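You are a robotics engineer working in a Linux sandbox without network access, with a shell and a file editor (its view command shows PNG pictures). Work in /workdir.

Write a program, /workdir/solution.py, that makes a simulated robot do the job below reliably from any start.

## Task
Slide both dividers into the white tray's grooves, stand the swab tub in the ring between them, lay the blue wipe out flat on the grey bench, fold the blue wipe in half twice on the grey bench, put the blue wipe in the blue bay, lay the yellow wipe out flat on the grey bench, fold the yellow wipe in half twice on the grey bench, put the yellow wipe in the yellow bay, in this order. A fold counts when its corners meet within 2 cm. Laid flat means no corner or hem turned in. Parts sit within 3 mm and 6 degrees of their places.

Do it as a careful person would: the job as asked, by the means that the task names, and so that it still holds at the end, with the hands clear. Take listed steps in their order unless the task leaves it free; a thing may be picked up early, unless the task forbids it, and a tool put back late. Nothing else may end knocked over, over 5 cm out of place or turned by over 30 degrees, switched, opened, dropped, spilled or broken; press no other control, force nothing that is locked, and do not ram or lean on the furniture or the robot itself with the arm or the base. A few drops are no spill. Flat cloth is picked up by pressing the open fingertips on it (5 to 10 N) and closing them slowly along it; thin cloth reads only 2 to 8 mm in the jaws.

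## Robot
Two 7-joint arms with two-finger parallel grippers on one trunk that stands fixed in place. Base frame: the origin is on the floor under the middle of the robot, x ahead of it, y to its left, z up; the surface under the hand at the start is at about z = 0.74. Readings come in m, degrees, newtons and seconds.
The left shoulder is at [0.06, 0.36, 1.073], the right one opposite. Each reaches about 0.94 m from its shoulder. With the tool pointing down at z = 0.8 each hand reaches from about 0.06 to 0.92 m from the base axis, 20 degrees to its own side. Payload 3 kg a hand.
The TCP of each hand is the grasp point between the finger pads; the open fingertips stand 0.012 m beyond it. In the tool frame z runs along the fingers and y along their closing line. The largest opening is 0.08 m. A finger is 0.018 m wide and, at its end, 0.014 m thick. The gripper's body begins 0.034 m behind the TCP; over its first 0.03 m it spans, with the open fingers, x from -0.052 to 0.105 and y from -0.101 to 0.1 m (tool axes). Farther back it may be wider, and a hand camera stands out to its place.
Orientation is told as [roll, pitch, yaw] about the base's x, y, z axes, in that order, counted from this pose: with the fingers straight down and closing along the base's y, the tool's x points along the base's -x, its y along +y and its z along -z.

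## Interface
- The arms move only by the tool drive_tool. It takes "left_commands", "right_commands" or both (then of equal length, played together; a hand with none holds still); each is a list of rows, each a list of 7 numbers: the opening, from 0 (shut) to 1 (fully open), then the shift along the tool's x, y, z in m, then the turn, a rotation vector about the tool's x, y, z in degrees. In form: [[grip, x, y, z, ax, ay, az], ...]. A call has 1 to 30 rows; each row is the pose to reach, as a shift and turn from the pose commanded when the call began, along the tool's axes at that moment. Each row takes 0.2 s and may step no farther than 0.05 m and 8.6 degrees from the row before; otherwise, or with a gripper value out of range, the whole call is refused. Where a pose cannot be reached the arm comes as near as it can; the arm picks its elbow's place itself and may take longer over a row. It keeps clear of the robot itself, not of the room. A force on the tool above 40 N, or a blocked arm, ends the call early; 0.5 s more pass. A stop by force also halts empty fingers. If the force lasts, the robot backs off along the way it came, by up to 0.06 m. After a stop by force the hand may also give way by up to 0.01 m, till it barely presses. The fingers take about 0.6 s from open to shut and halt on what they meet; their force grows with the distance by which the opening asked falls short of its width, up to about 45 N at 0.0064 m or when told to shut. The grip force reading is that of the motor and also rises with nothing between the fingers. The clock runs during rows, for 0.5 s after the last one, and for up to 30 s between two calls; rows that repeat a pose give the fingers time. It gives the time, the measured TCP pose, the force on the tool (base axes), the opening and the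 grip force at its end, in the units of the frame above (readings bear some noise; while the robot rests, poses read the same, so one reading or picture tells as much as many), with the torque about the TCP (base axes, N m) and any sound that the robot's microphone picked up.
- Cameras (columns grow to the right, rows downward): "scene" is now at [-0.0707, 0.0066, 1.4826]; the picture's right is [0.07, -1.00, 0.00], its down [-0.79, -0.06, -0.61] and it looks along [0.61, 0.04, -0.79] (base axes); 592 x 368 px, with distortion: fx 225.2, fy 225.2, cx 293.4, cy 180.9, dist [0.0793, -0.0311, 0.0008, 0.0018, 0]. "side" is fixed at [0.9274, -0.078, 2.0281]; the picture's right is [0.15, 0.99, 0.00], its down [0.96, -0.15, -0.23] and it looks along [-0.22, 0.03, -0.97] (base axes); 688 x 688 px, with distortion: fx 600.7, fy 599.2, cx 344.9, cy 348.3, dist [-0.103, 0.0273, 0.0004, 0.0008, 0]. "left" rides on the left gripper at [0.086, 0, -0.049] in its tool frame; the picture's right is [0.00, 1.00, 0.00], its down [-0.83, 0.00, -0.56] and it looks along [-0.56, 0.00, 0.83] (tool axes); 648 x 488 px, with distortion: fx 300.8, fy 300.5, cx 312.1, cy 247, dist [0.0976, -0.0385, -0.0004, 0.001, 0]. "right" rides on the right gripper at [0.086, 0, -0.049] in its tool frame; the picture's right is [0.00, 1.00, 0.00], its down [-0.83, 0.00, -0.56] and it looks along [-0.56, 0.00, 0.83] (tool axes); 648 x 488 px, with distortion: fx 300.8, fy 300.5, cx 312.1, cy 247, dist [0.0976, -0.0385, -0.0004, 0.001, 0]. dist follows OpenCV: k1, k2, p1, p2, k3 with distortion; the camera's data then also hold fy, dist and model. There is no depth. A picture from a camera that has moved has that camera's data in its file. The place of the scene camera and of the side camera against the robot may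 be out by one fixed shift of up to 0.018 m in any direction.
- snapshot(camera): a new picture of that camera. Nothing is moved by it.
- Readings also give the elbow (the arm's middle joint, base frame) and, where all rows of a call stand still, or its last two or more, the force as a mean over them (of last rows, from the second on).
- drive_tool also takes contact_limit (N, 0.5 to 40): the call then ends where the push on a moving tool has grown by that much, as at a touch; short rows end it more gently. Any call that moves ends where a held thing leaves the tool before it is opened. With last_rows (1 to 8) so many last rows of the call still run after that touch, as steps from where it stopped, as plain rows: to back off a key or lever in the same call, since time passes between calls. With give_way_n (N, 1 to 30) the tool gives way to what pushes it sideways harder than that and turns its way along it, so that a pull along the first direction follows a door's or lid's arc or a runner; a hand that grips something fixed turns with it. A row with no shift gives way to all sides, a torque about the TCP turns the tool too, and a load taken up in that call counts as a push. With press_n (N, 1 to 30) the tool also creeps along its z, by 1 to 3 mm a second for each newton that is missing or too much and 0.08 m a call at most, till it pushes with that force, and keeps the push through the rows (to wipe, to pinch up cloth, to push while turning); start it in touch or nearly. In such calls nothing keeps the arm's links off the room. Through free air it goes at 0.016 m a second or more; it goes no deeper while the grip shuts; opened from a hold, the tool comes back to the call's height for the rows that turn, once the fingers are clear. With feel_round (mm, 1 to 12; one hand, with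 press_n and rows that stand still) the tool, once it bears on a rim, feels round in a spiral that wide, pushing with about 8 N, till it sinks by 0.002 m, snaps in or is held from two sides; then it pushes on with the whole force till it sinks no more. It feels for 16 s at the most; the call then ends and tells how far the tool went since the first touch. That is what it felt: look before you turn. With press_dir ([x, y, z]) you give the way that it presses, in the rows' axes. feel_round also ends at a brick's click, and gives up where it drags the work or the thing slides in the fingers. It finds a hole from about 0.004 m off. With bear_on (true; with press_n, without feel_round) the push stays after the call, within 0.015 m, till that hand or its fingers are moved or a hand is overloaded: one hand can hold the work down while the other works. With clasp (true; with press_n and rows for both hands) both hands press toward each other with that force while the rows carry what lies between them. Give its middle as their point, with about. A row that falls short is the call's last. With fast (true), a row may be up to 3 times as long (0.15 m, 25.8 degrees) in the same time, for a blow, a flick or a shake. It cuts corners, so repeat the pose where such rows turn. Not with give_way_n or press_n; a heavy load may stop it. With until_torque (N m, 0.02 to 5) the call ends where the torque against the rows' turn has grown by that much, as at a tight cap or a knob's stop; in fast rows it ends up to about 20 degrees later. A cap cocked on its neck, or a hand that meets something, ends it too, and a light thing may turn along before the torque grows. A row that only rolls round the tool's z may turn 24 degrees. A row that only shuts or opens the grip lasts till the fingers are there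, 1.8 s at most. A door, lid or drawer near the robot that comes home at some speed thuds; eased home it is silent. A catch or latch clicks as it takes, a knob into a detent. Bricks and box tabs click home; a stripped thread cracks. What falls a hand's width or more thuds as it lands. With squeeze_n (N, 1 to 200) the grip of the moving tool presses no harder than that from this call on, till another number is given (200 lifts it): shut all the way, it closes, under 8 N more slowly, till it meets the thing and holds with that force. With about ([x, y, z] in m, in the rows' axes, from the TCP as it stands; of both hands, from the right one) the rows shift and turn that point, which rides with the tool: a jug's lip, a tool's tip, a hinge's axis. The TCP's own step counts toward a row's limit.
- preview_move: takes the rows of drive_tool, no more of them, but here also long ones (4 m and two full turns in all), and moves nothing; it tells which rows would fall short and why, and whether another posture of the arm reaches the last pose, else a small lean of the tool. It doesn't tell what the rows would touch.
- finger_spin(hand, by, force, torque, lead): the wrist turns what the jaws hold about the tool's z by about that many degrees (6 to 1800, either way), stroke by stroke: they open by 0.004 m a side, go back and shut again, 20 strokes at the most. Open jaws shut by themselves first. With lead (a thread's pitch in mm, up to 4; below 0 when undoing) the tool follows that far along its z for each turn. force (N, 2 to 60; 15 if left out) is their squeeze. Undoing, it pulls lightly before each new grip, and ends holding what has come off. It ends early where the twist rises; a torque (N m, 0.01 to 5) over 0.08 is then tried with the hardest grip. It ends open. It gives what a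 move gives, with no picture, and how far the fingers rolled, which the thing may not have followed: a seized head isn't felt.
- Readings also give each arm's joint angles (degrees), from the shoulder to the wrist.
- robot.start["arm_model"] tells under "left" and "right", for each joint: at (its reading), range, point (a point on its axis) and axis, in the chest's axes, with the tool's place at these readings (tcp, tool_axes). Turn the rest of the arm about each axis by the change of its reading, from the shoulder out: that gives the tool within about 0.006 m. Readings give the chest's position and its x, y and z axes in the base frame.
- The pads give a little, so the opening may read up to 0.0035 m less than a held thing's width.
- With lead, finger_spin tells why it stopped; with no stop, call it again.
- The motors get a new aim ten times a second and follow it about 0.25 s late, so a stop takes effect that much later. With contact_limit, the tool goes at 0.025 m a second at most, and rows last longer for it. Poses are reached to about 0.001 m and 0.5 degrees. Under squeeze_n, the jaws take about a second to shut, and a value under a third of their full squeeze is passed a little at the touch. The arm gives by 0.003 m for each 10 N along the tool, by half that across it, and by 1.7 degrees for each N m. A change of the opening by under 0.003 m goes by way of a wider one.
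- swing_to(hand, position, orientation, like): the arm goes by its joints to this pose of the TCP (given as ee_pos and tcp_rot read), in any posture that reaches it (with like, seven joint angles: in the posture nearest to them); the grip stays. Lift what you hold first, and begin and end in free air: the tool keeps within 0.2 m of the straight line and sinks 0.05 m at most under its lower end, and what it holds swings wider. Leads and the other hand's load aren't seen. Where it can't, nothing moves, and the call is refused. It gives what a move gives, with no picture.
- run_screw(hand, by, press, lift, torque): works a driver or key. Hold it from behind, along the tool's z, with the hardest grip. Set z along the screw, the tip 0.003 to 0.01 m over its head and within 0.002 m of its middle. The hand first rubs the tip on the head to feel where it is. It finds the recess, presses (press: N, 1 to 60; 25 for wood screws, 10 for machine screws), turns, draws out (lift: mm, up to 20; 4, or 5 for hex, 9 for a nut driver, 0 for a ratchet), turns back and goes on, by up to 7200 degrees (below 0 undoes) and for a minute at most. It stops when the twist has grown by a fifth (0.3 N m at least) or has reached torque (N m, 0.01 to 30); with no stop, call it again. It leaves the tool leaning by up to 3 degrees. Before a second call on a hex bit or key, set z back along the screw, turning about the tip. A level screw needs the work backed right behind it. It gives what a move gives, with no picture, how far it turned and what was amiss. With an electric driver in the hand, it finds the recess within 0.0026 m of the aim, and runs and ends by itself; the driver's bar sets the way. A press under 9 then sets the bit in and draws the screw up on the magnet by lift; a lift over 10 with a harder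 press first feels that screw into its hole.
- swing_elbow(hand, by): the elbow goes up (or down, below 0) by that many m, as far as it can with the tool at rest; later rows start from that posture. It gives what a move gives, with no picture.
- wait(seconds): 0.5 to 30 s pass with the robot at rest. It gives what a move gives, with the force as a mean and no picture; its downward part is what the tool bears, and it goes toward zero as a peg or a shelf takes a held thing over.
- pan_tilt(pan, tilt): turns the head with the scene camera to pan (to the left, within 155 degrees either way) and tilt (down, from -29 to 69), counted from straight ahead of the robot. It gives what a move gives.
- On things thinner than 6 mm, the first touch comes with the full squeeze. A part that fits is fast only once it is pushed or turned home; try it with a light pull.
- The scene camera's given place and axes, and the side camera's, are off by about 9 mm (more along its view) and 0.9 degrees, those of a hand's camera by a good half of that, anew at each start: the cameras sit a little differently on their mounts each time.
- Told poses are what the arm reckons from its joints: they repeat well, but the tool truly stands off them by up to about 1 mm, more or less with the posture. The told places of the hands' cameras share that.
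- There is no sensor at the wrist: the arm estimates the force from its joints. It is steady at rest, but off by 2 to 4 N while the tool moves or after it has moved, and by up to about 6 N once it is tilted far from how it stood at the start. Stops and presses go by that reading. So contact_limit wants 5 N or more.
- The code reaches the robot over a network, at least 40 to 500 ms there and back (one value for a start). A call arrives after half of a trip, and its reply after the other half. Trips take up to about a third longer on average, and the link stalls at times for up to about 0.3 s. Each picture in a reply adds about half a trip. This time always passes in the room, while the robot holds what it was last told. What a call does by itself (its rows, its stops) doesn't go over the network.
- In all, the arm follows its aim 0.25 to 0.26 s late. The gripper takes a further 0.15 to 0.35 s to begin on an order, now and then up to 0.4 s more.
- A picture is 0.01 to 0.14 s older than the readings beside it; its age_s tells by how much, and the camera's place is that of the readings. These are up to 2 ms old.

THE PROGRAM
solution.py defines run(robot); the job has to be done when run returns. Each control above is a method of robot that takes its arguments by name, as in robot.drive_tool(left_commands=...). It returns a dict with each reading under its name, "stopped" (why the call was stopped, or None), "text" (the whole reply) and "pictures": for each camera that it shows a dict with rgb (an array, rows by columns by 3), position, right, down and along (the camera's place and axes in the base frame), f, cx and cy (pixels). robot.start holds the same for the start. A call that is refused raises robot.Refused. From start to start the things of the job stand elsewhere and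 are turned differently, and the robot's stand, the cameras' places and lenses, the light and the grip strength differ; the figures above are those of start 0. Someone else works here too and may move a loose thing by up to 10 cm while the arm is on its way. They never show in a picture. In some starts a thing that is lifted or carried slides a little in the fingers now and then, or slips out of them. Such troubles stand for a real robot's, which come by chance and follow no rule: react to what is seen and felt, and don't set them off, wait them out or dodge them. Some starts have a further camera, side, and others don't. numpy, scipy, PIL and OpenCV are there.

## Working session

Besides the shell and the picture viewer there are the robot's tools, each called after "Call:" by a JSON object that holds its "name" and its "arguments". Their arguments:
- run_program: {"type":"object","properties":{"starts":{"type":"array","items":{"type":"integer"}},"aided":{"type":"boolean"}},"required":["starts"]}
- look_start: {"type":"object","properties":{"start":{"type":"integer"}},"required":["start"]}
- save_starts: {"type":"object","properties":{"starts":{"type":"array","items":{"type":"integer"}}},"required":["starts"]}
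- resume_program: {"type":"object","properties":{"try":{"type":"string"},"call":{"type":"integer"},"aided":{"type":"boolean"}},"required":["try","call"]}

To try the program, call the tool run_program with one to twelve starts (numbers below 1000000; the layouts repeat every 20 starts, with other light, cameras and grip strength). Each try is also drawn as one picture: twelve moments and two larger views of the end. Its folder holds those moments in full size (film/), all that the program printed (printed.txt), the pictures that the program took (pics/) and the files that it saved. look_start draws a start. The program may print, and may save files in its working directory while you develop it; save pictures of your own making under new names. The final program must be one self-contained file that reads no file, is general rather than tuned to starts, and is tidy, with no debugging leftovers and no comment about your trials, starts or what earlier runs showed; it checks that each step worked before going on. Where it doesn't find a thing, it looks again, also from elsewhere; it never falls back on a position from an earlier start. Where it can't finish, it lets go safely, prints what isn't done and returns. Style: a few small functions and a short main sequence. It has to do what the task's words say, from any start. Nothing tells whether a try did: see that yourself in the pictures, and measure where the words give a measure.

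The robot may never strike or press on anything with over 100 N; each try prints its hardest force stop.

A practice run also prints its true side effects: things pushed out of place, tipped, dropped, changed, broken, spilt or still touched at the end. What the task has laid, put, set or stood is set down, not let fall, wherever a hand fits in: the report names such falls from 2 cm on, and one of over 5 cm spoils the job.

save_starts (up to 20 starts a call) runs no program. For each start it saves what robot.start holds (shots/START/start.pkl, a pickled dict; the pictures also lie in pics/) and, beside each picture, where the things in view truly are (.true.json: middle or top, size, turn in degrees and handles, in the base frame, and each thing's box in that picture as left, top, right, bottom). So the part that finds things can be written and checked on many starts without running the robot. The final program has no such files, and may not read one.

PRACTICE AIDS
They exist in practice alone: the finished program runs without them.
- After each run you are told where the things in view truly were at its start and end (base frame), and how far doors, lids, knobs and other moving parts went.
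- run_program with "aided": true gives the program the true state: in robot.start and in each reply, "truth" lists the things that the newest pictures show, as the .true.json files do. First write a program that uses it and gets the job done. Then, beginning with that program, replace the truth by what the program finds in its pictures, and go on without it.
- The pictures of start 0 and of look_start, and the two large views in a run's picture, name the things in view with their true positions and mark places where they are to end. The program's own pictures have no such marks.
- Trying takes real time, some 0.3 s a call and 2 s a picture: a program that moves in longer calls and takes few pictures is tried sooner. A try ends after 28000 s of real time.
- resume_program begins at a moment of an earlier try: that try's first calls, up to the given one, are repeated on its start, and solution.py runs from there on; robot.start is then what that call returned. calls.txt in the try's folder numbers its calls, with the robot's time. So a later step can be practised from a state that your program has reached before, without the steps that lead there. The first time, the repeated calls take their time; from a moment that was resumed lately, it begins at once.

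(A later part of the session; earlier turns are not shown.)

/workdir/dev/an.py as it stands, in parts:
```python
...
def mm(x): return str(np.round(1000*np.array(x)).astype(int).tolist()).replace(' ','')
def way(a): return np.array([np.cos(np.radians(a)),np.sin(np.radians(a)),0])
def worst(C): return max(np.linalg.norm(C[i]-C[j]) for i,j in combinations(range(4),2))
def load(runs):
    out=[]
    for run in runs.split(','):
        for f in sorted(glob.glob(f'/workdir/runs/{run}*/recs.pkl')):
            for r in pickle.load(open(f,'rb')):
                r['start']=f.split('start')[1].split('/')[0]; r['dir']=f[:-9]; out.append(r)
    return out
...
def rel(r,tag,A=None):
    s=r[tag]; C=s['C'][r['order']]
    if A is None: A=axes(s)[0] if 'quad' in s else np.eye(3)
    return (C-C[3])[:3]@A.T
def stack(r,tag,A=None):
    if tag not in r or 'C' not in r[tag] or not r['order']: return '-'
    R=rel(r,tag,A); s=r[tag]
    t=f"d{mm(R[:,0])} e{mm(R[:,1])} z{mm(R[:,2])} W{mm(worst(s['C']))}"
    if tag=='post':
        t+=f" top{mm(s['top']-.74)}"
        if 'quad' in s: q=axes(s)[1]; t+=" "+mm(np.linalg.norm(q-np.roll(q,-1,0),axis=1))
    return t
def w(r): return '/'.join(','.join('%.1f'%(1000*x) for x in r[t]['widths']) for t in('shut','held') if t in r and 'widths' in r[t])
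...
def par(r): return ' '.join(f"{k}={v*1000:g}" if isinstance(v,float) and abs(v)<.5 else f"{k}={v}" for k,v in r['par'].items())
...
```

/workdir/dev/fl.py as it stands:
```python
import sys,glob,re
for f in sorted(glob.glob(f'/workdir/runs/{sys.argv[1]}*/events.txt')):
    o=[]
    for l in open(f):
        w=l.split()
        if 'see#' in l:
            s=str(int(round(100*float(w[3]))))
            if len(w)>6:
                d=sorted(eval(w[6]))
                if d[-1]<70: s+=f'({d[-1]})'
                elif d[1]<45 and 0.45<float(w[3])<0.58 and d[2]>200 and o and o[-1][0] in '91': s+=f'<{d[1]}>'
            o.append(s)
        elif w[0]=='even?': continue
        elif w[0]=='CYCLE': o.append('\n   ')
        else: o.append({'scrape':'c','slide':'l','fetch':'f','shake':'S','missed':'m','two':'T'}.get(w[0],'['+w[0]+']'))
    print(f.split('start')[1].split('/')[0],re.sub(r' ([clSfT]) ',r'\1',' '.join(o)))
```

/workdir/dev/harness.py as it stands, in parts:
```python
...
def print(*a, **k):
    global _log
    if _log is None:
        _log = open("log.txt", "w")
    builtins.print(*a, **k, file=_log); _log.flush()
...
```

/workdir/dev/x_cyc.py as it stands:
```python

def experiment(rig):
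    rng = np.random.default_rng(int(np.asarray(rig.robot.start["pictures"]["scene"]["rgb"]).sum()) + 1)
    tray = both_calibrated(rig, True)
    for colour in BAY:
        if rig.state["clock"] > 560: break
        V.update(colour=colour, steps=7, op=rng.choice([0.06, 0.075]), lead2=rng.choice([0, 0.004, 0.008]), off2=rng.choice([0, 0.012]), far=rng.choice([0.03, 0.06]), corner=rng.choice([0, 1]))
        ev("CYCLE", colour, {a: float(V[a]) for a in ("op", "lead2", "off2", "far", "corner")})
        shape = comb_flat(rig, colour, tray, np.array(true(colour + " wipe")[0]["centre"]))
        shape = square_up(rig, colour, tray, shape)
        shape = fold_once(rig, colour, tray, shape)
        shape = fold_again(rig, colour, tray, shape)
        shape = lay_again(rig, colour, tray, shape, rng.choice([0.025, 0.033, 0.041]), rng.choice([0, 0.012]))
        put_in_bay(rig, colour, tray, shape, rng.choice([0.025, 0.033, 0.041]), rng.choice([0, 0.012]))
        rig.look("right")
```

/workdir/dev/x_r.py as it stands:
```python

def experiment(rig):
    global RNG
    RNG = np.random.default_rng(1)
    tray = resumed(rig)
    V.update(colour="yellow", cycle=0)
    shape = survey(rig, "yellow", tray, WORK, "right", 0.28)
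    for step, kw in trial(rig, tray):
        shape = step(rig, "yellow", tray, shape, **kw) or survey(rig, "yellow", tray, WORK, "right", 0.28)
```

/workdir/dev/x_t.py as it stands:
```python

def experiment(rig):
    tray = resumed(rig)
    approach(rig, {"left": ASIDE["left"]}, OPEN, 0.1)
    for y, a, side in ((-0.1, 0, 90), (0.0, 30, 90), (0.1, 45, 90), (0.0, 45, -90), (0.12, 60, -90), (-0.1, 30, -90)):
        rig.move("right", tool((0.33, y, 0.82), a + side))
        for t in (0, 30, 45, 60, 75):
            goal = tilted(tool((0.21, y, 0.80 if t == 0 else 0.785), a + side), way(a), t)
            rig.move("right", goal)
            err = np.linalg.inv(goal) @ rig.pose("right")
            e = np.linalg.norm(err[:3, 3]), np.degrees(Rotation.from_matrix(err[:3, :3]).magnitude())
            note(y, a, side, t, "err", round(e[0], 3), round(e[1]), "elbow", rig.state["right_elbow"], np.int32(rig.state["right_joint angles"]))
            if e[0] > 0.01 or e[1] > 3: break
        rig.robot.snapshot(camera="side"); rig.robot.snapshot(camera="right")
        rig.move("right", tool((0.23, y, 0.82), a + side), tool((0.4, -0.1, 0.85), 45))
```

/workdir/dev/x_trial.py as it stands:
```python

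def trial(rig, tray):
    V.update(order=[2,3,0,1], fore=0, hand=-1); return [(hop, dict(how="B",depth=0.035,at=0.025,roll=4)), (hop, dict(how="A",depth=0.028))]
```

```bash
cd /workdir/dev; python3 fl.py 050; python3 an.py 050 F1 F2
```

```text
163 
    32f66c97c99l92c99 51<8>l51 27(19) 27(20) 27(17) 26(16) 26(16) 26(16) 26(17) 26(14) 26(15) 26(15) 26(14) 26(16) 26(15) 26(15)
164 
    35f54c64c89c100 52<31> 52 
    52T94c100 51<10>l51 27(16) 26(19) 26(21) 26(19) 25(21) 26(21) 26(19) 26(17) 26(16) 26(17) 26(17) 26(20)
165 
    36f40c64c74c85c95c100 50<6>l51 28(24) 27(17) 26(14) 26(13) 26(13) 25(13) 26(15) 26(12) 25(27) 25(27) 25(26) 
    25(26) mT25(25) mT25(26)T39c44 T
166 
    36f38c82c100 51<7>l51 27(20) 27(19) 27(22) 27(19) 27(19) 27(19) 27(19) 27(18) 27(20) 27(23) 27(19) 27(19) 27(26) 27(26)
167 
    37f40c52c61c72c95c97c100l98c99 51<5>l51 28(33) 27(23) 26(18) 27(21) 26(16) 26(21) 26(20) 26(23) 26(22) 26(23) 26(21) 26(26)
168 
    35f64c92c99l96c100 51<7>l51 27(20) 26(14) 26(13) 26(14) 26(14) 26(13) 26(14) 26(13) 26(14) 26(13) 26(13) 26(15)
169 
    32f32c34T62c73c96l97 50<14>l50 27(19) 26(14) 26(15) 26(16) 26(18) 26(17) 26(24) 27(21) 26(20) 27(47) 26(30)
170 
    33f42c64c95c96c98 m 97 97 
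    97 m 97 97 
    97 m 97 97 
    97 50<3>l50 27(23) 26(7) 26(6) 26(6) 26(6) 26(6) 26(8) 26(6) 26(7) 26(7) 26(9) 26(7)
171 
    31f45c68c76c98c99 51<6>l51 27(21) 27(22) 28(19) 28(20) 28(23) 28(25) 29(25) 28(27) 
    29(27)T32T47c84c97 50<7>l50 26(15) 23(10)
172 
    35f40c94c98l96c99 51<4>l51 26(16) 25(9) 25(12) 25(13) 25(16) 25(17) 24(10) 24(14) 23(18) 
    23(18)T27T26T38c40 T
173 
    33f65c96c99l99 51<8>l51 27(17) 26(19) 26(17) 26(16) 26(17) 26(15) 26(16) 26(16) 26(16) 26(16) 26(17) 26(16) 26(15) 26(16)
174 
    33f45c59c99l98 51<7>l51 27(20) 26(16) 26(19) 26(24) 26(26) 26(30) 26(26) 
    26(26) mT26(25)T38c38T42T41 mT42T66c88c93c97l95
== F1
167.0 end=iron w1.9,1.9 pre [[2,-2],[4,-3]] -> [[1,1],[2,4]] W5 top10
169.0 end=iron w2.2,1.9 pre [[-2,8],[4,4]] -> [[4,-4],[1,-5]] W14 top14
170.1 end=iron w1.7,2.0 pre [[0,5],[7,1]] -> [[-243,-12],[-244,-7]] W244 top13
170.2 end=iron w1.7,2.0 pre [[0,6],[7,1]] -> [[-244,-12],[-241,-8]] W244 top12
170.3 end=iron w2.0,2.0 pre [[0,6],[9,2]] -> [[1,0],[0,0]] W3 top11
172.0 end=iron w2.2,2.2 pre [[10,-5],[-3,-3]] -> [[0,-1],[2,1]] W4 top10
174.0 end=iron w2.2,2.0 pre [[5,4],[5,8]] -> [[1,-4],[0,-5]] W7 top11
174.1 end=iron w2.0,2.0 pre [[7,6],[4,17]] -> - 
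163.0 end=tilt w2.3,2.3 pre [[-1,-9],[3,-1]] -> [[5,5],[1,4]] W8 top9
164.0 end=tilt w2.3,2.3 pre [[2,4],[9,6]] -> [[4,-16],[-26,-16]] W31 top21
164.1 end=tilt w1.9,2.3 pre [[-6,5],[5,5]] -> [[6,-5],[1,-1]] W10 top10
165.0 end=tilt w2.2,2.2 pre [[6,-2],[-1,1]] -> [[1,-2],[3,-4]] W6 top12
166.0 end=tilt w2.1,2.3 pre [[5,0],[-3,1]] -> [[4,-6],[1,-4]] W7 top10
168.0 end=tilt w2.4,2.4 pre [[0,-4],[1,-3]] -> [[3,3],[2,5]] W7 top9
170.0 end=tilt w1.7,2.0 pre [[3,0],[10,5]] -> [[-244,-12],[-243,-8]] W244 top12
171.0 end=tilt w2.3,2.3 pre [[-1,6],[3,10]] -> [[0,-5],[0,-4]] W6 top9
171.1 end=tilt w2.3,2.3 pre [[1,-6],[8,4]] -> [[3,3],[0,2]] W7 top12
173.0 end=tilt w2.2,2.2 pre [[3,8],[0,5]] -> [[1,-7],[3,-5]] W8 top8
== F2
163.0 end=tilt w3.8,4.1 pre [[-6,-1],[3,-4]] hang[1,17,0] -> d[5,18,1] e[-6,-6,-3] z[7,0,2] W19 top14 [125,124,121,135]
164.1 end=tilt w4.6,3.8 pre [[-3,-3],[-7,-7]] hang[0,3,14] -> d[1,0,12] e[1,3,-7] z[11,1,4] W16 top15 [128,122,124,134]
165.0 end=tilt w3.7,3.7 pre [[1,-5],[-4,-2]] hang[0,4,15] -> d[3,1,14] e[16,15,-5] z[5,0,1] W24 top20 [139,124,124,132]
166.0 end=tilt w4.0,4.2 pre [[2,-1],[-7,-3]] hang[4,5,18] -> d[4,1,18] e[3,3,-8] z[5,2,2] W20 top16 [128,123,125,136]
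167.0 end=tilt w8.0,8.0 pre [[1,-1],[7,1]] hang[14,26,3] -> d[17,31,1] e[-3,-10,1] z[6,0,2] W33 top20 [123,130,125,139]
168.0 end=tilt w4.3,4.3 pre [[-3,0],[5,-1]] hang[1,15,2] -> d[2,16,1] e[-4,-11,-1] z[8,2,3] W20 top15 [127,121,124,136]
169.0 end=tilt w3.4,3.7 pre [[0,-5],[-8,-8]] hang[4,8,17] -> d[4,9,14] e[-1,-6,-7] z[15,3,0] W19 top23 [125,124,124,133]
170.3 end=tilt w4.8,3.7 pre [[0,3],[0,2]] hang[15,19,20] -> d[14,16,18] e[-15,-14,-15] z[6,2,1] W23 top23 [136,125,122,127]
171.0 end=tilt w3.8,3.8 pre [[1,0],[-7,0]] hang[6,5,22] -> d[5,3,19] e[-3,-7,-8] z[7,3,2] W21 top29 [125,116,127,141]
171.1 end=tilt w4.6,3.8 pre [[-6,0],[0,-2]] hang[-12,6,6] -> d[-9,3,3] e[3,-2,-3] z[12,9,7] W15 top19 [128,122,122,127]
172.0 end=tilt w4.1,3.8 pre [[1,-7],[1,-5]] hang[4,17,3] -> d[3,14,3] e[3,-7,1] z[5,1,2] W16 top20 [127,118,122,134]
173.0 end=tilt w3.6,3.5 pre [[1,-3],[-11,-2]] hang[2,8,15] -> d[0,9,14] e[4,-7,-5] z[6,3,1] W17 top25 [125,123,124,135]
174.0 end=tilt w3.8,3.4 pre [[6,2],[-4,1]] hang[15,17,18] -> d[12,14,18] e[-5,-7,-8] z[7,3,0] W20 top18 [126,125,123,130]
```

```bash
cd /workdir/dev; cat > t14.py <<'E'
from an import *
import collections
R=[r for r in load(sys.argv[1]) if r['kind']=='hop' and 'post' in r and 'off' in r and r['order']]
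G=collections.defaultdict(list)
for r in R:
    a,b=rel(r,'pre'),rel(r,'post')
    sp=lambda x:np.ptp(np.r_[x,[[0,0,0]]],axis=0)
    G[par(r)].append(np.r_[worst(r['pre']['C']),worst(r['post']['C']),sp(b)-sp(a),(b-a)[:,0].mean(),r['post']['share']-r['pre']['share']])
for k,v in sorted(G.items()):
    v=np.array(v); print(k,len(v),np.round(1000*v.mean(0),1),'max dW',mm((v[:,1]-v[:,0]).max()))
print('over',mm(np.percentile([r['pre']['over'] for r in R],[5,25,50,75,95])))
for r in R:
    if r['start'] in sys.argv[2:]: print(r['start'],par(r),w(r),stack(r,'post'))
E
python3 t14.py 050 166 167 174 165 169 172
```

```text
tilt=0 pull=0 21 [19.6 21.  -0.1  0.4 -0.3  1.1 -0.1] max dW 27
tilt=0 pull=14 42 [17.1 17.1  0.7 -0.2 -0.6  1.1 -0. ] max dW 4
tilt=25 pull=0 22 [17.3 15.9 -0.5 -2.   1.6 -2.4 -3.1] max dW 2
tilt=25 pull=14 40 [16.6 16.9  1.3 -0.5  0.5 -1.2 -2.3] max dW 15
over [0,1,2,4,8]
165 tilt=0 pull=0 6.2 d[5,6,4] e[2,4,-13] z[7,3,5] W17 top15 [128,125,127,124]
165 tilt=25 pull=0 6.5 d[1,3,4] e[-2,0,-13] z[10,6,4] W14 top16 [124,124,127,124]
165 tilt=0 pull=14 6.5 d[1,4,4] e[-4,-2,-11] z[9,6,4] W13 top18 [120,122,127,128]
165 tilt=25 pull=0 6.5 d[-2,1,4] e[-4,-2,-9] z[12,8,5] W13 top16 [120,122,127,125]
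165 tilt=25 pull=14 5.9 d[1,3,7] e[2,1,-7] z[11,7,4] W13 top18 [116,118,128,129]
165 tilt=25 pull=14 5.9 d[-1,1,6] e[-3,-1,-11] z[11,7,8] W15 top16 [120,120,127,126]
165 tilt=0 pull=14 5.3 d[-1,-1,3] e[-4,-3,-10] z[9,6,6] W12 top16 [121,120,126,124]
165 tilt=25 pull=14 4.7 d[-6,-4,-14] e[-4,-3,-21] z[14,10,8] W27 top16 [120,121,125,120]
165 tilt=0 pull=14 6.8 d[-5,-3,-17] e[-5,-6,-20] z[13,7,5] W27 top16 [123,121,125,121]
165 tilt=0 pull=0 6.2 d[-5,-4,-18] e[-8,-7,-19] z[14,8,5] W26 top16 [124,121,124,120]
166 tilt=25 pull=0 5.3 d[0,1,0] e[-1,3,-13] z[12,3,14] W19 top19 [125,123,126,128]
166 tilt=0 pull=14 5.3 d[4,6,5] e[16,16,-4] z[9,0,11] W22 top19 [121,125,128,129]
166 tilt=0 pull=14 5.9 d[7,8,9] e[8,8,-9] z[8,0,9] W19 top20 [125,123,127,134]
166 tilt=0 pull=14 6.1 d[8,9,10] e[14,12,-4] z[6,0,9] W19 top16 [122,124,128,133]
166 tilt=0 pull=14 5.9 d[11,11,13] e[11,11,-6] z[7,0,9] W19 top16 [122,125,127,133]
166 tilt=0 pull=14 5.3 d[13,12,13] e[11,9,-8] z[6,0,9] W19 top17 [121,125,128,135]
166 tilt=25 pull=14 5.5 d[12,11,13] e[12,10,-6] z[6,0,9] W18 top18 [121,125,127,134]
166 tilt=25 pull=14 5.5 d[11,11,13] e[13,12,-6] z[8,1,10] W20 top17 [121,124,127,135]
166 tilt=0 pull=14 5.1 d[16,16,16] e[16,14,-2] z[7,0,9] W23 top17 [121,123,128,134]
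166 tilt=25 pull=14 5.5 d[13,13,16] e[11,11,-6] z[7,0,9] W19 top17 [120,122,128,137]
166 tilt=25 pull=14 5.3 d[13,13,17] e[12,11,-6] z[7,0,7] W19 top17 [121,123,128,136]
166 tilt=0 pull=0 5.5 d[20,20,21] e[4,3,-13] z[7,0,8] W26 top18 [120,125,129,131]
166 tilt=0 pull=0 5.3 d[20,19,19] e[1,2,-16] z[6,0,8] W26 top18 [120,125,129,131]
167 tilt=0 pull=14 3.5 d[18,18,1] e[9,14,4] z[3,0,1] W23 top19 [119,134,126,123]
167 tilt=25 pull=14 5.1 d[17,17,-1] e[3,6,2] z[3,0,1] W18 top18 [119,134,125,124]
167 tilt=25 pull=0 4.5 d[16,19,1] e[-4,-6,-2] z[5,4,1] W21 top15 [119,130,125,129]
167 tilt=25 pull=0 4.5 d[14,13,-1] e[7,9,7] z[3,1,0] W16 top18 [117,130,126,121]
167 tilt=0 pull=14 5.8 d[18,16,-1] e[11,12,5] z[1,-1,0] W21 top16 [118,132,127,122]
167 tilt=25 pull=14 5.1 d[16,17,-1] e[9,10,4] z[2,0,1] W20 top19 [118,130,126,122]
167 tilt=0 pull=14 5.4 d[18,18,1] e[10,14,6] z[1,-1,0] W23 top18 [118,130,126,122]
167 tilt=0 pull=14 5.4 d[18,18,1] e[9,11,5] z[1,-1,0] W22 top18 [118,131,126,122]
167 tilt=0 pull=14 4.8 d[20,19,1] e[10,12,4] z[2,0,1] W23 top19 [118,132,126,122]
167 tilt=25 pull=14 4.8 d[18,19,2] e[8,9,1] z[3,1,1] W21 top19 [118,131,125,121]
167 tilt=0 pull=0 4.8 d[21,22,3] e[12,13,3] z[2,0,1] W26 top18 [118,131,125,121]
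169 tilt=0 pull=14 5.0 d[0,1,3] e[-3,-7,-13] z[13,6,3] W14 top14 [124,122,123,126]
169 tilt=0 pull=14 5.9 d[-1,1,4] e[-4,-4,-13] z[14,7,3] W15 top17 [122,123,124,124]
169 tilt=25 pull=14 5.9 d[-4,0,4] e[-5,-6,-13] z[14,7,2] W16 top17 [123,121,124,124]
169 tilt=25 pull=0 5.6 d[-5,-2,4] e[-2,-2,-13] z[13,8,2] W18 top16 [122,121,125,126]
169 tilt=0 pull=14 5.6 d[5,6,10] e[6,7,-7] z[10,3,0] W17 top18 [125,123,125,128]
169 tilt=25 pull=14 5.0 d[8,10,16] e[21,18,2] z[8,1,0] W24 top19 [122,122,124,127]
169 tilt=0 pull=0 4.3 d[12,13,21] e[16,14,-1] z[7,1,0] W21 top20 [122,122,125,134]
169 tilt=25 pull=0 4.3 d[12,13,20] e[13,13,4] z[9,6,0] W20 top21 [121,121,125,131]
169 tilt=0 pull=0 4.7 d[10,10,13] e[-27,-28,-45] z[10,4,3] W47 top19 [135,120,125,131]
169 tilt=25 pull=0 5.9 d[-4,-4,-1] e[-18,-18,-30] z[12,7,5] W30 top18 [134,119,124,122]
172 tilt=25 pull=14 6.0 d[-1,2,-1] e[1,-6,-1] z[9,5,4] W9 top22 [124,114,123,125]
172 tilt=25 pull=14 6.2 d[-4,-2,-1] e[-4,-8,-1] z[10,6,5] W12 top23 [127,115,122,123]
172 tilt=25 pull=14 6.0 d[-7,-4,-3] e[6,1,6] z[10,6,5] W13 top24 [126,118,124,119]
172 tilt=25 pull=14 6.7 d[-7,-4,-3] e[10,7,10] z[10,6,5] W16 top23 [125,121,125,118]
172 tilt=25 pull=14 6.5 d[-10,-7,-4] e[8,7,7] z[11,6,5] W17 top21 [120,122,127,119]
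172 tilt=0 pull=0 4.8 d[-4,-3,1] e[3,-1,2] z[9,6,4] W10 top28 [122,125,128,101]
172 tilt=25 pull=14 5.8 d[-7,-5,1] e[-4,-8,1] z[11,7,7] W14 top23 [125,126,124,107]
172 tilt=0 pull=14 5.8 d[6,7,12] e[15,10,13] z[8,4,2] W18 top24 [119,113,129,106]
174 tilt=25 pull=0 5.3 d[-1,0,4] e[-8,-11,-12] z[13,9,4] W16 top14 [127,121,123,125]
174 tilt=25 pull=14 5.4 d[-4,-3,4] e[-10,-8,-13] z[16,10,5] W19 top17 [127,120,123,124]
174 tilt=25 pull=14 5.2 d[-4,-4,4] e[-13,-12,-22] z[15,10,9] W24 top16 [128,121,124,123]
174 tilt=0 pull=0 5.6 d[-4,-4,2] e[-11,-9,-25] z[14,8,8] W26 top16 [126,121,125,122]
174 tilt=25 pull=14 5.8 d[-4,-4,4] e[-13,-13,-28] z[15,10,10] W30 top16 [128,121,124,122]
174 tilt=25 pull=14 5.4 d[-4,-4,4] e[-12,-11,-24] z[14,10,9] W26 top16 [127,121,124,122]
```

```bash
cd /workdir/dev; cat > t13.py <<'E'
from an import *
import collections
for run in range(25,51):
    R=load('%03d'%run)
    G=collections.defaultdict(list)
    for r in R:
        if r['kind'][:2]=='F2' and 'post' in r and 'C' in r['post'] and 'pre' in r and 'C' in r['pre']:
            G[r['kind']+' '+r['colour'][0]+' '+par(r)].append(worst(r['post']['C']))
    for k,v in sorted(G.items()): print(run,k,mm(sorted(v)))
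E
python3 t13.py; grep -n "pick(" x_f2.py x_b[1-5].py x_trial.py x_r.py x_t.py x_cyc.py x_mid.py | cut -c1-260
```

```text
33 F2 y op=55 smooth=0 iron=5 lead=1 [38]
33 F2 y op=55 smooth=0 iron=5 lead=4 [87]
33 F2 y op=55 smooth=1 iron=5 lead=1 [27]
33 F2 y op=55 smooth=1 iron=5 lead=4 [51]
33 F2 y op=70 smooth=0 iron=0 lead=4 [33]
33 F2 y op=70 smooth=1 iron=0 lead=1 [19,33]
33 F2 y op=70 smooth=1 iron=5 lead=1 [19]
33 F2c y depth=16 iron=0 [153,160]
34 F2 y op=66 force=10 end=16 [18,22]
34 F2 y op=66 force=10 end=30 [17,18]
34 F2 y op=66 force=6 end=16 [18,19,19]
34 F2 y op=66 force=6 end=30 [22,25]
34 F2 y op=74 force=10 end=30 [19]
34 F2 y op=74 force=6 end=16 [18,19,39]
34 F2 y op=74 force=6 end=30 [10,26]
35 F2 y op=66 tilt=60 lead=0 drag=0 [32]
36 F2 y op=66 tilt=60 lead=0 drag=0 [34]
37 F2 b op=66 tilt=45 squeeze=16 [13,17,21,22,25,88,90]
37 F2 b op=66 tilt=45 squeeze=200 [12]
37 F2 b op=66 tilt=60 squeeze=16 [36]
37 F2 b op=66 tilt=60 squeeze=200 [24,29]
37 F2 y op=66 tilt=45 squeeze=16 [14,21,22]
37 F2 y op=66 tilt=45 squeeze=200 [12,13]
37 F2 y op=66 tilt=60 squeeze=16 [17,19]
37 F2 y op=66 tilt=60 squeeze=200 [19]
38 F2 y op=66 tilt=50 squeeze=200 [24]
39 F2 y op=69 tilt=50 end=10 [46]
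42 F2 b op=64 turn=-90 end=tilt [17]
42 F2 b op=64 turn=-90 end=up [51]
42 F2 b op=64 turn=90 end=tilt [13,38]
42 F2 b op=64 turn=90 end=up [20]
42 F2 b op=68 turn=-90 end=tilt [23]
42 F2 b op=68 turn=-90 end=up [27,27]
42 F2 b op=68 turn=90 end=tilt [20,31]
42 F2 b op=68 turn=90 end=up [21,33]
42 F2 y op=64 turn=-90 end=tilt [21]
42 F2 y op=64 turn=-90 end=up [20,26,33]
42 F2 y op=64 turn=90 end=up [17]
42 F2 y op=68 turn=-90 end=tilt [34,35]
42 F2 y op=68 turn=-90 end=up [9,27,42]
42 F2 y op=68 turn=90 end=up [9,18]
45 F2 b op=64 off=-2 [19,21]
45 F2 b op=64 off=0 [24]
45 F2 b op=67 off=-2 [11,18]
45 F2 b op=67 off=0 [14,22,29,34,39,52]
45 F2 y op=64 off=0 [7,13,19,21,24,25]
45 F2 y op=67 off=-2 [10,21]
45 F2 y op=67 off=0 [9,10,11]
47 F2 b op=64 off=0 [17,20,21,26,28]
47 F2 b op=67 off=0 [18,22,22,23]
47 F2 b op=67 off=1.5 [20,21,22,26,34]
47 F2 y op=64 off=0 [8,10,11,20,29,35,45]
47 F2 y op=67 off=0 [20,21,23,27,245]
47 F2 y op=67 off=1.5 [23,44]
49 F2 b  [8,14,14,16,18,20,21,21,21,24,25,27,28,32]
49 F2 y  [5,5,7,7,7,9,12,19,20,22,24,32]
50 F2 b end=tilt [15,16,16,17,19,19,20,20,20,21,23,24,33]
x_b1.py:2:def pick(*a):
x_b1.py:6:    p = begin("F1", op=pick(0.028, 0.034), tilt=pick(0, 15))
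x_b1.py:24:    p = begin("F2", op=pick(0.066, 0.074), force=pick(6, 10), end=pick(0.016, 0.03))
x_b1.py:80:    side = pick("spine", "double", "corner", "corner")
x_b1.py:81:    p = begin("hop", side=side, depth=pick(0.018, 0.026))
x_b1.py:117:        combs = [lambda *a, s=s: comb(*a, s) for s in pick(("double",), ("spine",), ("double", "spine"))]
x_b2.py:2:def pick(*a):
x_b2.py:92:    p = begin("hop", **dict(dict(depth=pick(0.02, 0.026), roll=pick(3, 6), tilt=pick(25, 45)), **kw))
x_b2.py:102:        p = begin("bay", **dict(dict(depth=pick(0.02, 0.026), roll=pick(3, 6)), **kw))
x_b2.py:140:        for step in (fold_once, fold_again, *[hop] * pick(0, 1), put_in_bay):
x_b4.py:2:def pick(*a):
x_b4.py:37:    p = begin("F2", **dict(dict(op=pick(0.064, 0.068), turn=pick(90, -90), end=pick("up", "tilt")), **kw))
x_b4.py:106:    p = begin("tidy", **dict(dict(depth=pick(0.02, 0.028), slow=pick(0, 1)), **kw))
x_b4.py:116:    p = begin("bay", **dict(dict(depth=pick(0.018, 0.025), slow=pick(0, 1)), **kw))
x_b5.py:2:def pick(*a):
x_b5.py:39:    p = begin("F2", **dict(dict(op=0.066, turn=pick(90, -90)), **kw))
x_b5.py:115:    p = begin("hop", **dict(dict(how="A", depth=pick(0.02, 0.028)) if how == "A" else dict(how="B", depth=pick(0.035, 0.05), at=pick(0.025, 0.055), roll=pick(3, 5)), **kw))
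x_b5.py:134:    hows = pick("AB", "BA")
```

```bash
cd /workdir/dev; cat x_one.py x_mid.py | cut -c1-190; grep -n -A22 'begin("F2c"' x_b1.py x_f2.py | cut -c1-170 | head -30; grep -l "def experiment" ../runs/0{1,2,3}*/solution.py | sed 's/_start.*//' | uniq | wc -l
```

```text
def lay(rig, hand, end, yaw, back, path, step=0.015):
    carry(rig, *({hand: tool(at_height(end, TOUCH + h) + x * way(back), yaw)} for x, h in path), step=step)

def fold2(rig, tray, opening, force, lead=0.0, off=0.0, hand="left"):
    shape = survey(rig, V["colour"], tray, WORK)
    left, right = midline(shape.quad(), True)
    middle, facing = (left + right) / 2, heading(left - right) - 90
    poses = {hand: tool(middle + lead * way(facing) + off * way(facing + 90), facing - 90)}
    approach(rig, poses, opening)
    widths = pinch(rig, poses, force)
    rig.look(hand)
    carry(rig, raised(poses, 0.04), step=0.015)
    rig.look(hand)
    carry(rig, raised(poses, 0.1))
    lay(rig, hand, WORK, -90, 0, [(0.12, 0.135)], 0.02)
    mark("bay", 0, "held", widths)
    rig.look(hand)
    L = 0.1225 - opening / 2
    lay(rig, hand, WORK, -90, 0, [(0.12, L + 0.02), (0.05, L - 0.012), (0.0, 0.045), (-0.06, 0.006)])
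    let_go(rig, poses, 0.035)
    lift_off(rig, poses)
    mark("bay", 0, "folded")

def to_bay(rig, tray, s=0.025, colour="blue"):
    shape = survey(rig, V["colour"], tray, WORK)
    right, left = sorted(sorted(shape.quad(), key=lambda tip: tip[0])[:2], key=lambda tip: tip[1])
    yaw = heading(left - right)
    poses = {"right": tool((left + right) / 2 + (s - 0.025) * way(yaw - 90), yaw)}
    approach(rig, {"left": ASIDE["left"]}, OPEN, 0.1)
    approach(rig, poses, 0.05)
    widths = pinch(rig, poses, 8)
    carry(rig, raised({"right": shifted(poses["right"], 0.015 * way(yaw - 90))}, 0.04), raised({"right": shifted(poses["right"], 0.08 * way(yaw - 90))}, 0.13), step=0.015)
    yaw = heading(tray[:3, 0]) - 90 * np.sign(BAY[colour])
    bay = placed(tray, [0, BAY[colour], 0])
    lay(rig, "right", bay, yaw, yaw - 90, [(0.15, 0.14)], 0.025)
    mark("bay", yaw - 90, "held", widths)
    lay(rig, "right", bay, yaw, yaw - 90, [(0.07, 0.105), (-0.02, 0.06), (-0.06, 0.038)], 0.012)
    mark("bay", yaw - 90, "over")
    rig.look("right")
    lay(rig, "right", bay, yaw, yaw - 90, [(-0.045, 0.01)], 0.008)
    rig.look("right")
    let_go(rig, poses, 0.025)
    lift_off(rig, poses, 0.12)
    mark("bay", yaw - 90, "in bay")
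    rig.look("right")

def experiment(rig):
    tray = resumed(rig)
    V.update(colour="blue", order=[0, 3, 2, 1])
    trial(rig, tray)
    note("".join(l for l in open("events.txt") if "see#" not in l))

def mism(rig, pairs):
    t = true("yellow wipe")[0]; C = np.array(t["own_corners"])
    l, r = rig.place("left"), rig.place("right")
    e = unit(at_height(l - r, 0)); d = np.cross(e, UP)
    out = []
    for i, j in pairs:
        if l[2] > 0.85:
            out.append((C[j, 2] - C[i, 2], (C[i] - C[j]) @ e))
        else:
            out.append(((C[i] + C[j] - l - r) @ d, (C[i] - C[j]) @ e))
    return str(np.round(1000 * np.array(out)).astype(int).tolist()).replace(" ", "")

def quiet_pinch(rig, poses, opening, z):
    for h in poses: rig.opening[h] = opening
    rig.follow({h: [shifted(p, UP * (0.79 - p[2, 3])), shifted(p, UP * (0.77 - p[2, 3]))] for h, p in poses.items()})
    rig.follow({h: [shifted(p, UP * (z - p[2, 3]))] for h, p in poses.items()}, step=0.005)

def trials(rig, where, pairs, variants, lean, z, theta2, end):
    for n, (op, off) in enumerate(variants):
        c, half, th = where()
        quiet_pinch(rig, pair(c + off * axis(th), half, th, lean), op, z)
        s = ["op%d off%d" % (1000 * op, 1000 * off), "pre", mism(rig, pairs)]
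        rig.grip(HANDS, 0, 5)
        s += ["shut", mism(rig, pairs), "w", [round(1000 * rig.width(h), 1) for h in HANDS], "F", [round(rig.state[h + "_force"][2]) for h in HANDS]]
        P = pair(at_height(c + off * axis(th), z), half, th, lean)
        both(rig, [{h: shifted(p, 0.03 * UP) for h, p in P.items()}], step=0.015)
        s += ["up", mism(rig, pairs)]
        if n == len(variants) - 1:
            rig.look("right")
            break
        both(rig, [{h: shifted(p, 0.001 * UP) for h, p in P.items()}], step=0.008)
        rig.grip(HANDS, min(op + 0.02, OPEN), 4)
        rise(rig, 0.03)
        note(*s)
    L = 0.125 - op / 2
    d = -axis(theta2)
    both(rig, [pair(at_height(c, 0.784 + L), half, th, lean)] + [pair(end - 0.09 * d + (0.784 + L) * UP, half, t, lean) for t in np.linspace(th, theta2, 5)[1:]], step=0.025)
    note(*s, "hang", mism(rig, pairs))
    both(rig, [pair(end + s * d + (0.754 + z) * UP, half, theta2, lean) for s, z in ((-0.08, L - 0.005), (0.0, 0.03), (0.05, 0.006))], step=0.02)
    rig.grip(HANDS, op, 1)
    rise(rig, 0.08)
    rig.look("right")

def experiment(rig):
    k = [0, 2, 3, 4, 7].index(layout(rig))
    spread3(rig)
    vecs("flat")
    def where1():
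        C = np.array(true("yellow wipe")[0]["own_corners"])
        a, b = (C[1] + C[2]) / 2, (C[0] + C[3]) / 2
        return (a + b) / 2, gap(a, b) / 2 - 0.022, heading(a - b) - 90
    op = (0.04, 0.08)[k % 2]
    trials(rig, where1, ((1, 2), (0, 3)), [(op, 0), (op, 0.004), (op, -0.004), (op, 0)], 0, 0.752, -75, np.array([0.43, 0.03, 0]))
    C, m = vecs("fold1")
    both(rig, [pair([0.45, 0.03, 0.83], 0.1, t, 3) for t in (-45, -15, 15)])
    def where2():
        t = true("yellow wipe")[0]; C = np.array(t["own_corners"])
        th = heading(C[1] + C[2] - C[0] - C[3])
        return C.mean(0) + 0.063 * axis(th + 90), 0.046, th
    trials(rig, where2, ((1, 0), (2, 3)), [(0.08, 0), (0.08, 0.004), (0.08, 0)], 9, 0.753, 10, np.array([0.45, 0.03, 0]))
    rig.follow({"left": [tool([0.55, 0.2, 0.85], -70), tool([0.6, 0.3, 0.95], -30)], "right": [tool([0.45, 0.0, 0.85], 70), tool([0.45, 0.02, 0.87], 30)]})
    view_from(rig, "right", [0.45, 0.03])
    vecs("fold2"); square_of("yellow")
30
```

```bash
cd /workdir/dev; cat > t15.py <<'E'
from an import *
for r in load(sys.argv[1]):
    if r['kind']=='F2' and 'hang' in r and r['order'] and 'post' in r:
        s=r['pre']; d=way(s['facing']); o=r['order']
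        sign=np.array([1,1,-1,-1])
        L0=((s['C'][o]-s['mid'])@d)*sign; L1=((r['shut']['C'][o]-s['mid'])@d)*sign
        H=r['hang']['poses']['left'][2,3]-0.012-r['hang']['C'][o][:,2]
        print(r['start'],r['colour'][0],w(r),'pre',mm(L0),'gath',mm(L0-L1),'shut',mm(L1),'hang',mm(H),'W',mm(worst(r['post']['C'])))
E
python3 t15.py 049,050
```

```text
124 b 4.4,4.4 pre [119,107,126,121] gath [27,27,27,39] shut [92,80,99,82] hang [96,91,103,84] W 24
124 y 4.8,4.0 pre [123,123,125,121] gath [27,27,27,28] shut [96,96,98,93] hang [100,103,102,95] W 12
125 b 3.9,3.6 pre [125,121,126,119] gath [29,27,29,34] shut [96,94,97,85] hang [97,101,103,83] W 21
125 y 4.3,4.6 pre [125,116,126,115] gath [30,26,30,31] shut [95,90,96,84] hang [98,102,102,83] W 20
126 b 9.9,4.1 pre [124,120,125,121] gath [26,25,23,26] shut [98,95,102,94] hang [100,101,111,97] W 27
126 y 4.4,3.7 pre [122,121,124,121] gath [28,27,28,27] shut [94,94,96,94] hang [97,97,97,92] W 5
129 b 4.6,4.2 pre [123,119,127,121] gath [27,26,30,35] shut [96,93,98,87] hang [100,101,104,89] W 20
129 y 3.8,3.4 pre [121,121,126,120] gath [28,28,22,27] shut [93,93,104,93] hang [97,98,113,96] W 19
135 b 4.3,3.6 pre [122,119,125,120] gath [29,28,27,34] shut [93,91,98,86] hang [98,100,103,84] W 21
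135 y 4.3,3.6 pre [121,123,123,119] gath [31,29,28,28] shut [90,93,95,91] hang [95,92,100,90] W 9
140 b 3.4,4.3 pre [121,124,120,121] gath [26,27,26,26] shut [95,97,94,95] hang [95,121,99,97] W 32
140 b 4.4,3.4 pre [120,122,121,120] gath [28,28,27,27] shut [92,94,94,93] hang [96,102,97,94] W 8
154 b 4.2,3.8 pre [124,121,126,119] gath [25,23,30,39] shut [99,98,96,80] hang [98,102,104,86] W 18
154 y 4.6,3.8 pre [121,123,123,118] gath [34,30,25,24] shut [86,93,98,94] hang [94,102,102,95] W 7
154 y 5.3,4.9 pre [123,121,125,119] gath [29,27,28,34] shut [94,94,97,85] hang [99,102,103,86] W 24
156 b 4.8,4.2 pre [119,124,121,123] gath [44,30,25,25] shut [75,94,96,98] hang [86,101,101,98] W 14
156 y 4.6,3.8 pre [122,123,123,120] gath [27,28,26,26] shut [95,95,97,94] hang [98,99,100,94] W 7
157 b 5.7,3.8 pre [119,123,120,121] gath [31,28,25,25] shut [88,95,95,96] hang [88,102,101,93] W 16
157 y 4.6,4.6 pre [120,119,125,118] gath [29,29,29,34] shut [91,90,96,84] hang [97,100,102,80] W 22
158 b 5.5,3.8 pre [114,122,121,123] gath [31,30,24,25] shut [83,93,97,98] hang [84,103,102,97] W 14
158 y 4.1,3.6 pre [122,122,124,119] gath [28,27,25,25] shut [94,95,100,94] hang [98,100,98,93] W 5
159 b 9.0,3.4 pre [118,125,119,124] gath [26,23,23,25] shut [92,102,96,99] hang [96,115,99,98] W 28
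159 b 4.5,3.4 pre [121,121,124,119] gath [45,30,28,36] shut [76,91,96,83] hang [86,101,100,80] W 25
162 b 7.1,3.9 pre [122,120,123,120] gath [26,25,26,31] shut [96,95,97,89] hang [96,99,101,85] W 21
162 y 5.1,5.1 pre [121,122,122,119] gath [27,26,27,27] shut [94,97,95,92] hang [98,102,100,99] W 7
162 y 9.9,3.9 pre [123,108,122,120] gath [28,27,30,32] shut [95,81,92,88] hang [95,88,102,84] W 32
163 b 3.8,4.1 pre [119,124,120,125] gath [23,18,23,25] shut [97,105,98,100] hang [98,114,97,97] W 19
164 b 4.6,3.8 pre [121,117,124,124] gath [27,25,23,28] shut [94,92,101,96] hang [97,100,111,97] W 16
165 b 3.7,3.7 pre [124,122,126,123] gath [29,28,21,28] shut [95,94,105,95] hang [98,102,113,98] W 24
166 b 4.0,4.2 pre [123,118,125,121] gath [29,26,18,22] shut [94,92,107,98] hang [100,101,114,96] W 20
167 b 8.0,8.0 pre [123,124,117,122] gath [32,28,31,32] shut [91,96,86,90] hang [99,111,88,85] W 33
168 b 4.3,4.3 pre [122,126,121,125] gath [27,19,26,29] shut [95,107,95,96] hang [100,114,101,99] W 20
169 b 3.4,3.7 pre [123,119,127,123] gath [27,25,28,29] shut [95,94,99,94] hang [96,100,109,92] W 19
170 b 4.8,3.7 pre [123,123,123,123] gath [29,29,29,38] shut [94,94,94,86] hang [97,101,102,82] W 23
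171 b 3.8,3.8 pre [124,120,127,122] gath [30,28,22,26] shut [93,91,105,96] hang [98,97,114,92] W 21
171 b 4.6,3.8 pre [117,121,120,122] gath [32,28,25,27] shut [84,92,95,95] hang [81,99,99,93] W 15
172 b 4.1,3.8 pre [124,123,122,123] gath [29,24,29,31] shut [95,99,93,92] hang [99,112,98,95] W 16
173 b 3.6,3.5 pre [123,117,128,123] gath [28,26,25,26] shut [95,91,103,96] hang [98,104,111,96] W 17
174 b 3.8,3.4 pre [125,121,125,119] gath [30,27,28,35] shut [95,94,97,84] hang [100,102,103,85] W 20
```

```bash
cd /workdir; for d in runs/02[0-9]* runs/03[0-2]*; do echo $d; done | sed 's/_start/ /' | awk '{a[$1]=a[$1]" "$2} END{for(k in a) print k,a[k]}' | sort; cut -c1-200 dev/x_f2.py | tail -22; grep -h "op[0-9]" runs/0[12]*/printed.txt | cut -c1-150 | awk '{print $1}' | sort | uniq -c
```

```text
runs/020  14
runs/021  14
runs/022  14
runs/023  14
runs/024  20 21 22 23 25 26 27 28 30 31 33 36
runs/025  14
runs/026  14
runs/027  14
runs/028  14
runs/029  31
runs/030  20
runs/031  20
runs/032  40 41 44 45 46 49 50 51 52 55 57 59
def roll(rig, inset, h, by, side=0):
    t = true("blue wipe")[0]; C = np.array(t["corners"]); m = np.array(t["centre"])
    p = {"left": tool([np.sort(C[:, 0])[:2].mean() + inset, m[1], 0], 0)}
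    approach(rig, p, 0.055, 0.035)
    rig.follow(raised(p, h), step=0.008)
    z = rig.place("left")[2]
    rig.move("left", shifted(rig.pose("left"), [by, side, 0]), step=0.003)
    lift_off(rig, p, 0.035)
    mark("bay", 0, inset, h, z, by, side, mm(np.array(true("blue wipe")[0]["centre"]) - m))

def experiment(rig):
    tray = resumed(rig)
    V.update(colour="blue", order=[0, 3, 2, 1])
    mark("bay", 0, "start")
    roll(rig, 0.02, 0.008, -0.01)
    roll(rig, 0.02, 0.005, -0.01)
    roll(rig, 0.02, 0.003, -0.01)
    roll(rig, 0.02, 0.005, 0.01)
    roll(rig, 0.02, 0.005, 0, -0.008)
    roll(rig, 0.08, 0.005, -0.01)
    roll(rig, 0.08, 0.003, -0.01)
    note(open("events.txt").read())
      8 op40
     20 op80
```

```bash
cd /workdir/dev; cat > t16.py <<'E'
from an import *
for r in load(sys.argv[1]):
    if r['kind']=='F1' and 'hang' in r and r['pairs']:
        print(r['start'],w(r),*[t+mm([r[t]['C'][i]-r[t]['C'][j] for i,j in r['pairs']]) for t in ('hang','post') if t in r], mm(r['hang']['poses']['left'][2,3]-0.012-r['hang']['C'][:,2]))
E
python3 t16.py 050; grep -n '!!' ../runs/050_start164/log.txt | cut -c1-50,200-420 | head
```

```text
163 2.3,2.3 hang[[-8,5,2],[-10,5,-1]] post[[5,5,4],[1,4,1]] [111,110,111,109]
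164 2.3,2.3 hang[[-16,-9,1],[-15,-13,-15]] post[[4,-16,6],[-26,-16,0]] [90,105,110,111]
164 1.9,2.3 hang[[-11,-4,2],[-12,1,-2]] post[[6,-5,7],[1,-1,3]] [109,111,107,109]
165 2.2,2.2 hang[[-9,-4,-1],[-18,-4,-1]] post[[1,-2,3],[3,-4,4]] [112,111,108,109]
166 2.1,2.3 hang[[-6,-6,1],[-7,-4,1]] post[[4,-6,1],[1,-4,3]] [113,112,112,113]
167 1.9,1.9 hang[[-6,0,0],[-10,3,-2]] post[[1,1,5],[2,4,3]] [111,110,112,111]
168 2.4,2.4 hang[[-13,4,0],[-2,6,0]] post[[3,3,5],[2,5,3]] [112,111,111,112]
169 2.2,1.9 hang[[-15,-6,2],[-9,-4,2]] post[[4,-4,13],[1,-5,3]] [112,110,109,111]
170 2.0,2.0 hang[[-15,-3,-1],[-8,0,-2]] post[[1,0,3],[0,0,3]] [113,112,111,111]
171 2.3,2.3 hang[[-5,-5,-1],[-9,-5,-2]] post[[0,-5,3],[0,-4,2]] [109,111,113,112]
171 2.3,2.3 hang[[-16,4,3],[-26,11,-3]] post[[3,3,0],[0,2,7]] [111,109,112,108]
172 2.2,2.2 hang[[-8,-2,-4],[-20,3,1]] post[[0,-1,3],[2,1,3]] [110,109,113,109]
173 2.2,2.2 hang[[-8,-6,-3],[-9,-5,2]] post[[1,-7,3],[3,-5,2]] [113,111,113,110]
174 2.2,2.0 hang[[-7,-4,-2],[-5,-3,0]] post[[1,-4,2],[0,-5,5]] [112,110,111,111]
174 2.0,2.0 hang[[0,-9,-2],[-5,-17,-5]] [107,109,111,112]
105:[84] t147.8  l:[0.3495,0.1102,0.7549][0.1,-0.553,-11,4,-40]  !! stopped in row 9 (left hand): the held thing left the tool; the commanded pose is now the measured one
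279:[237] t477.3  r:[0.4238,0.0198,0.7524][0.1,-0. (the readings are from after the stop); the commanded pose is now the me
341:[293] t617.8  r:[0.4247,0.0212,0.7522][0.2,0.0N (the readings are from after the stop); the commanded pose is now the me
384:[332] t706.4  r:[0.4126,0.031,0.7522][0.0,0.0,the readings are from after the stop); the commanded pose is now the me
```

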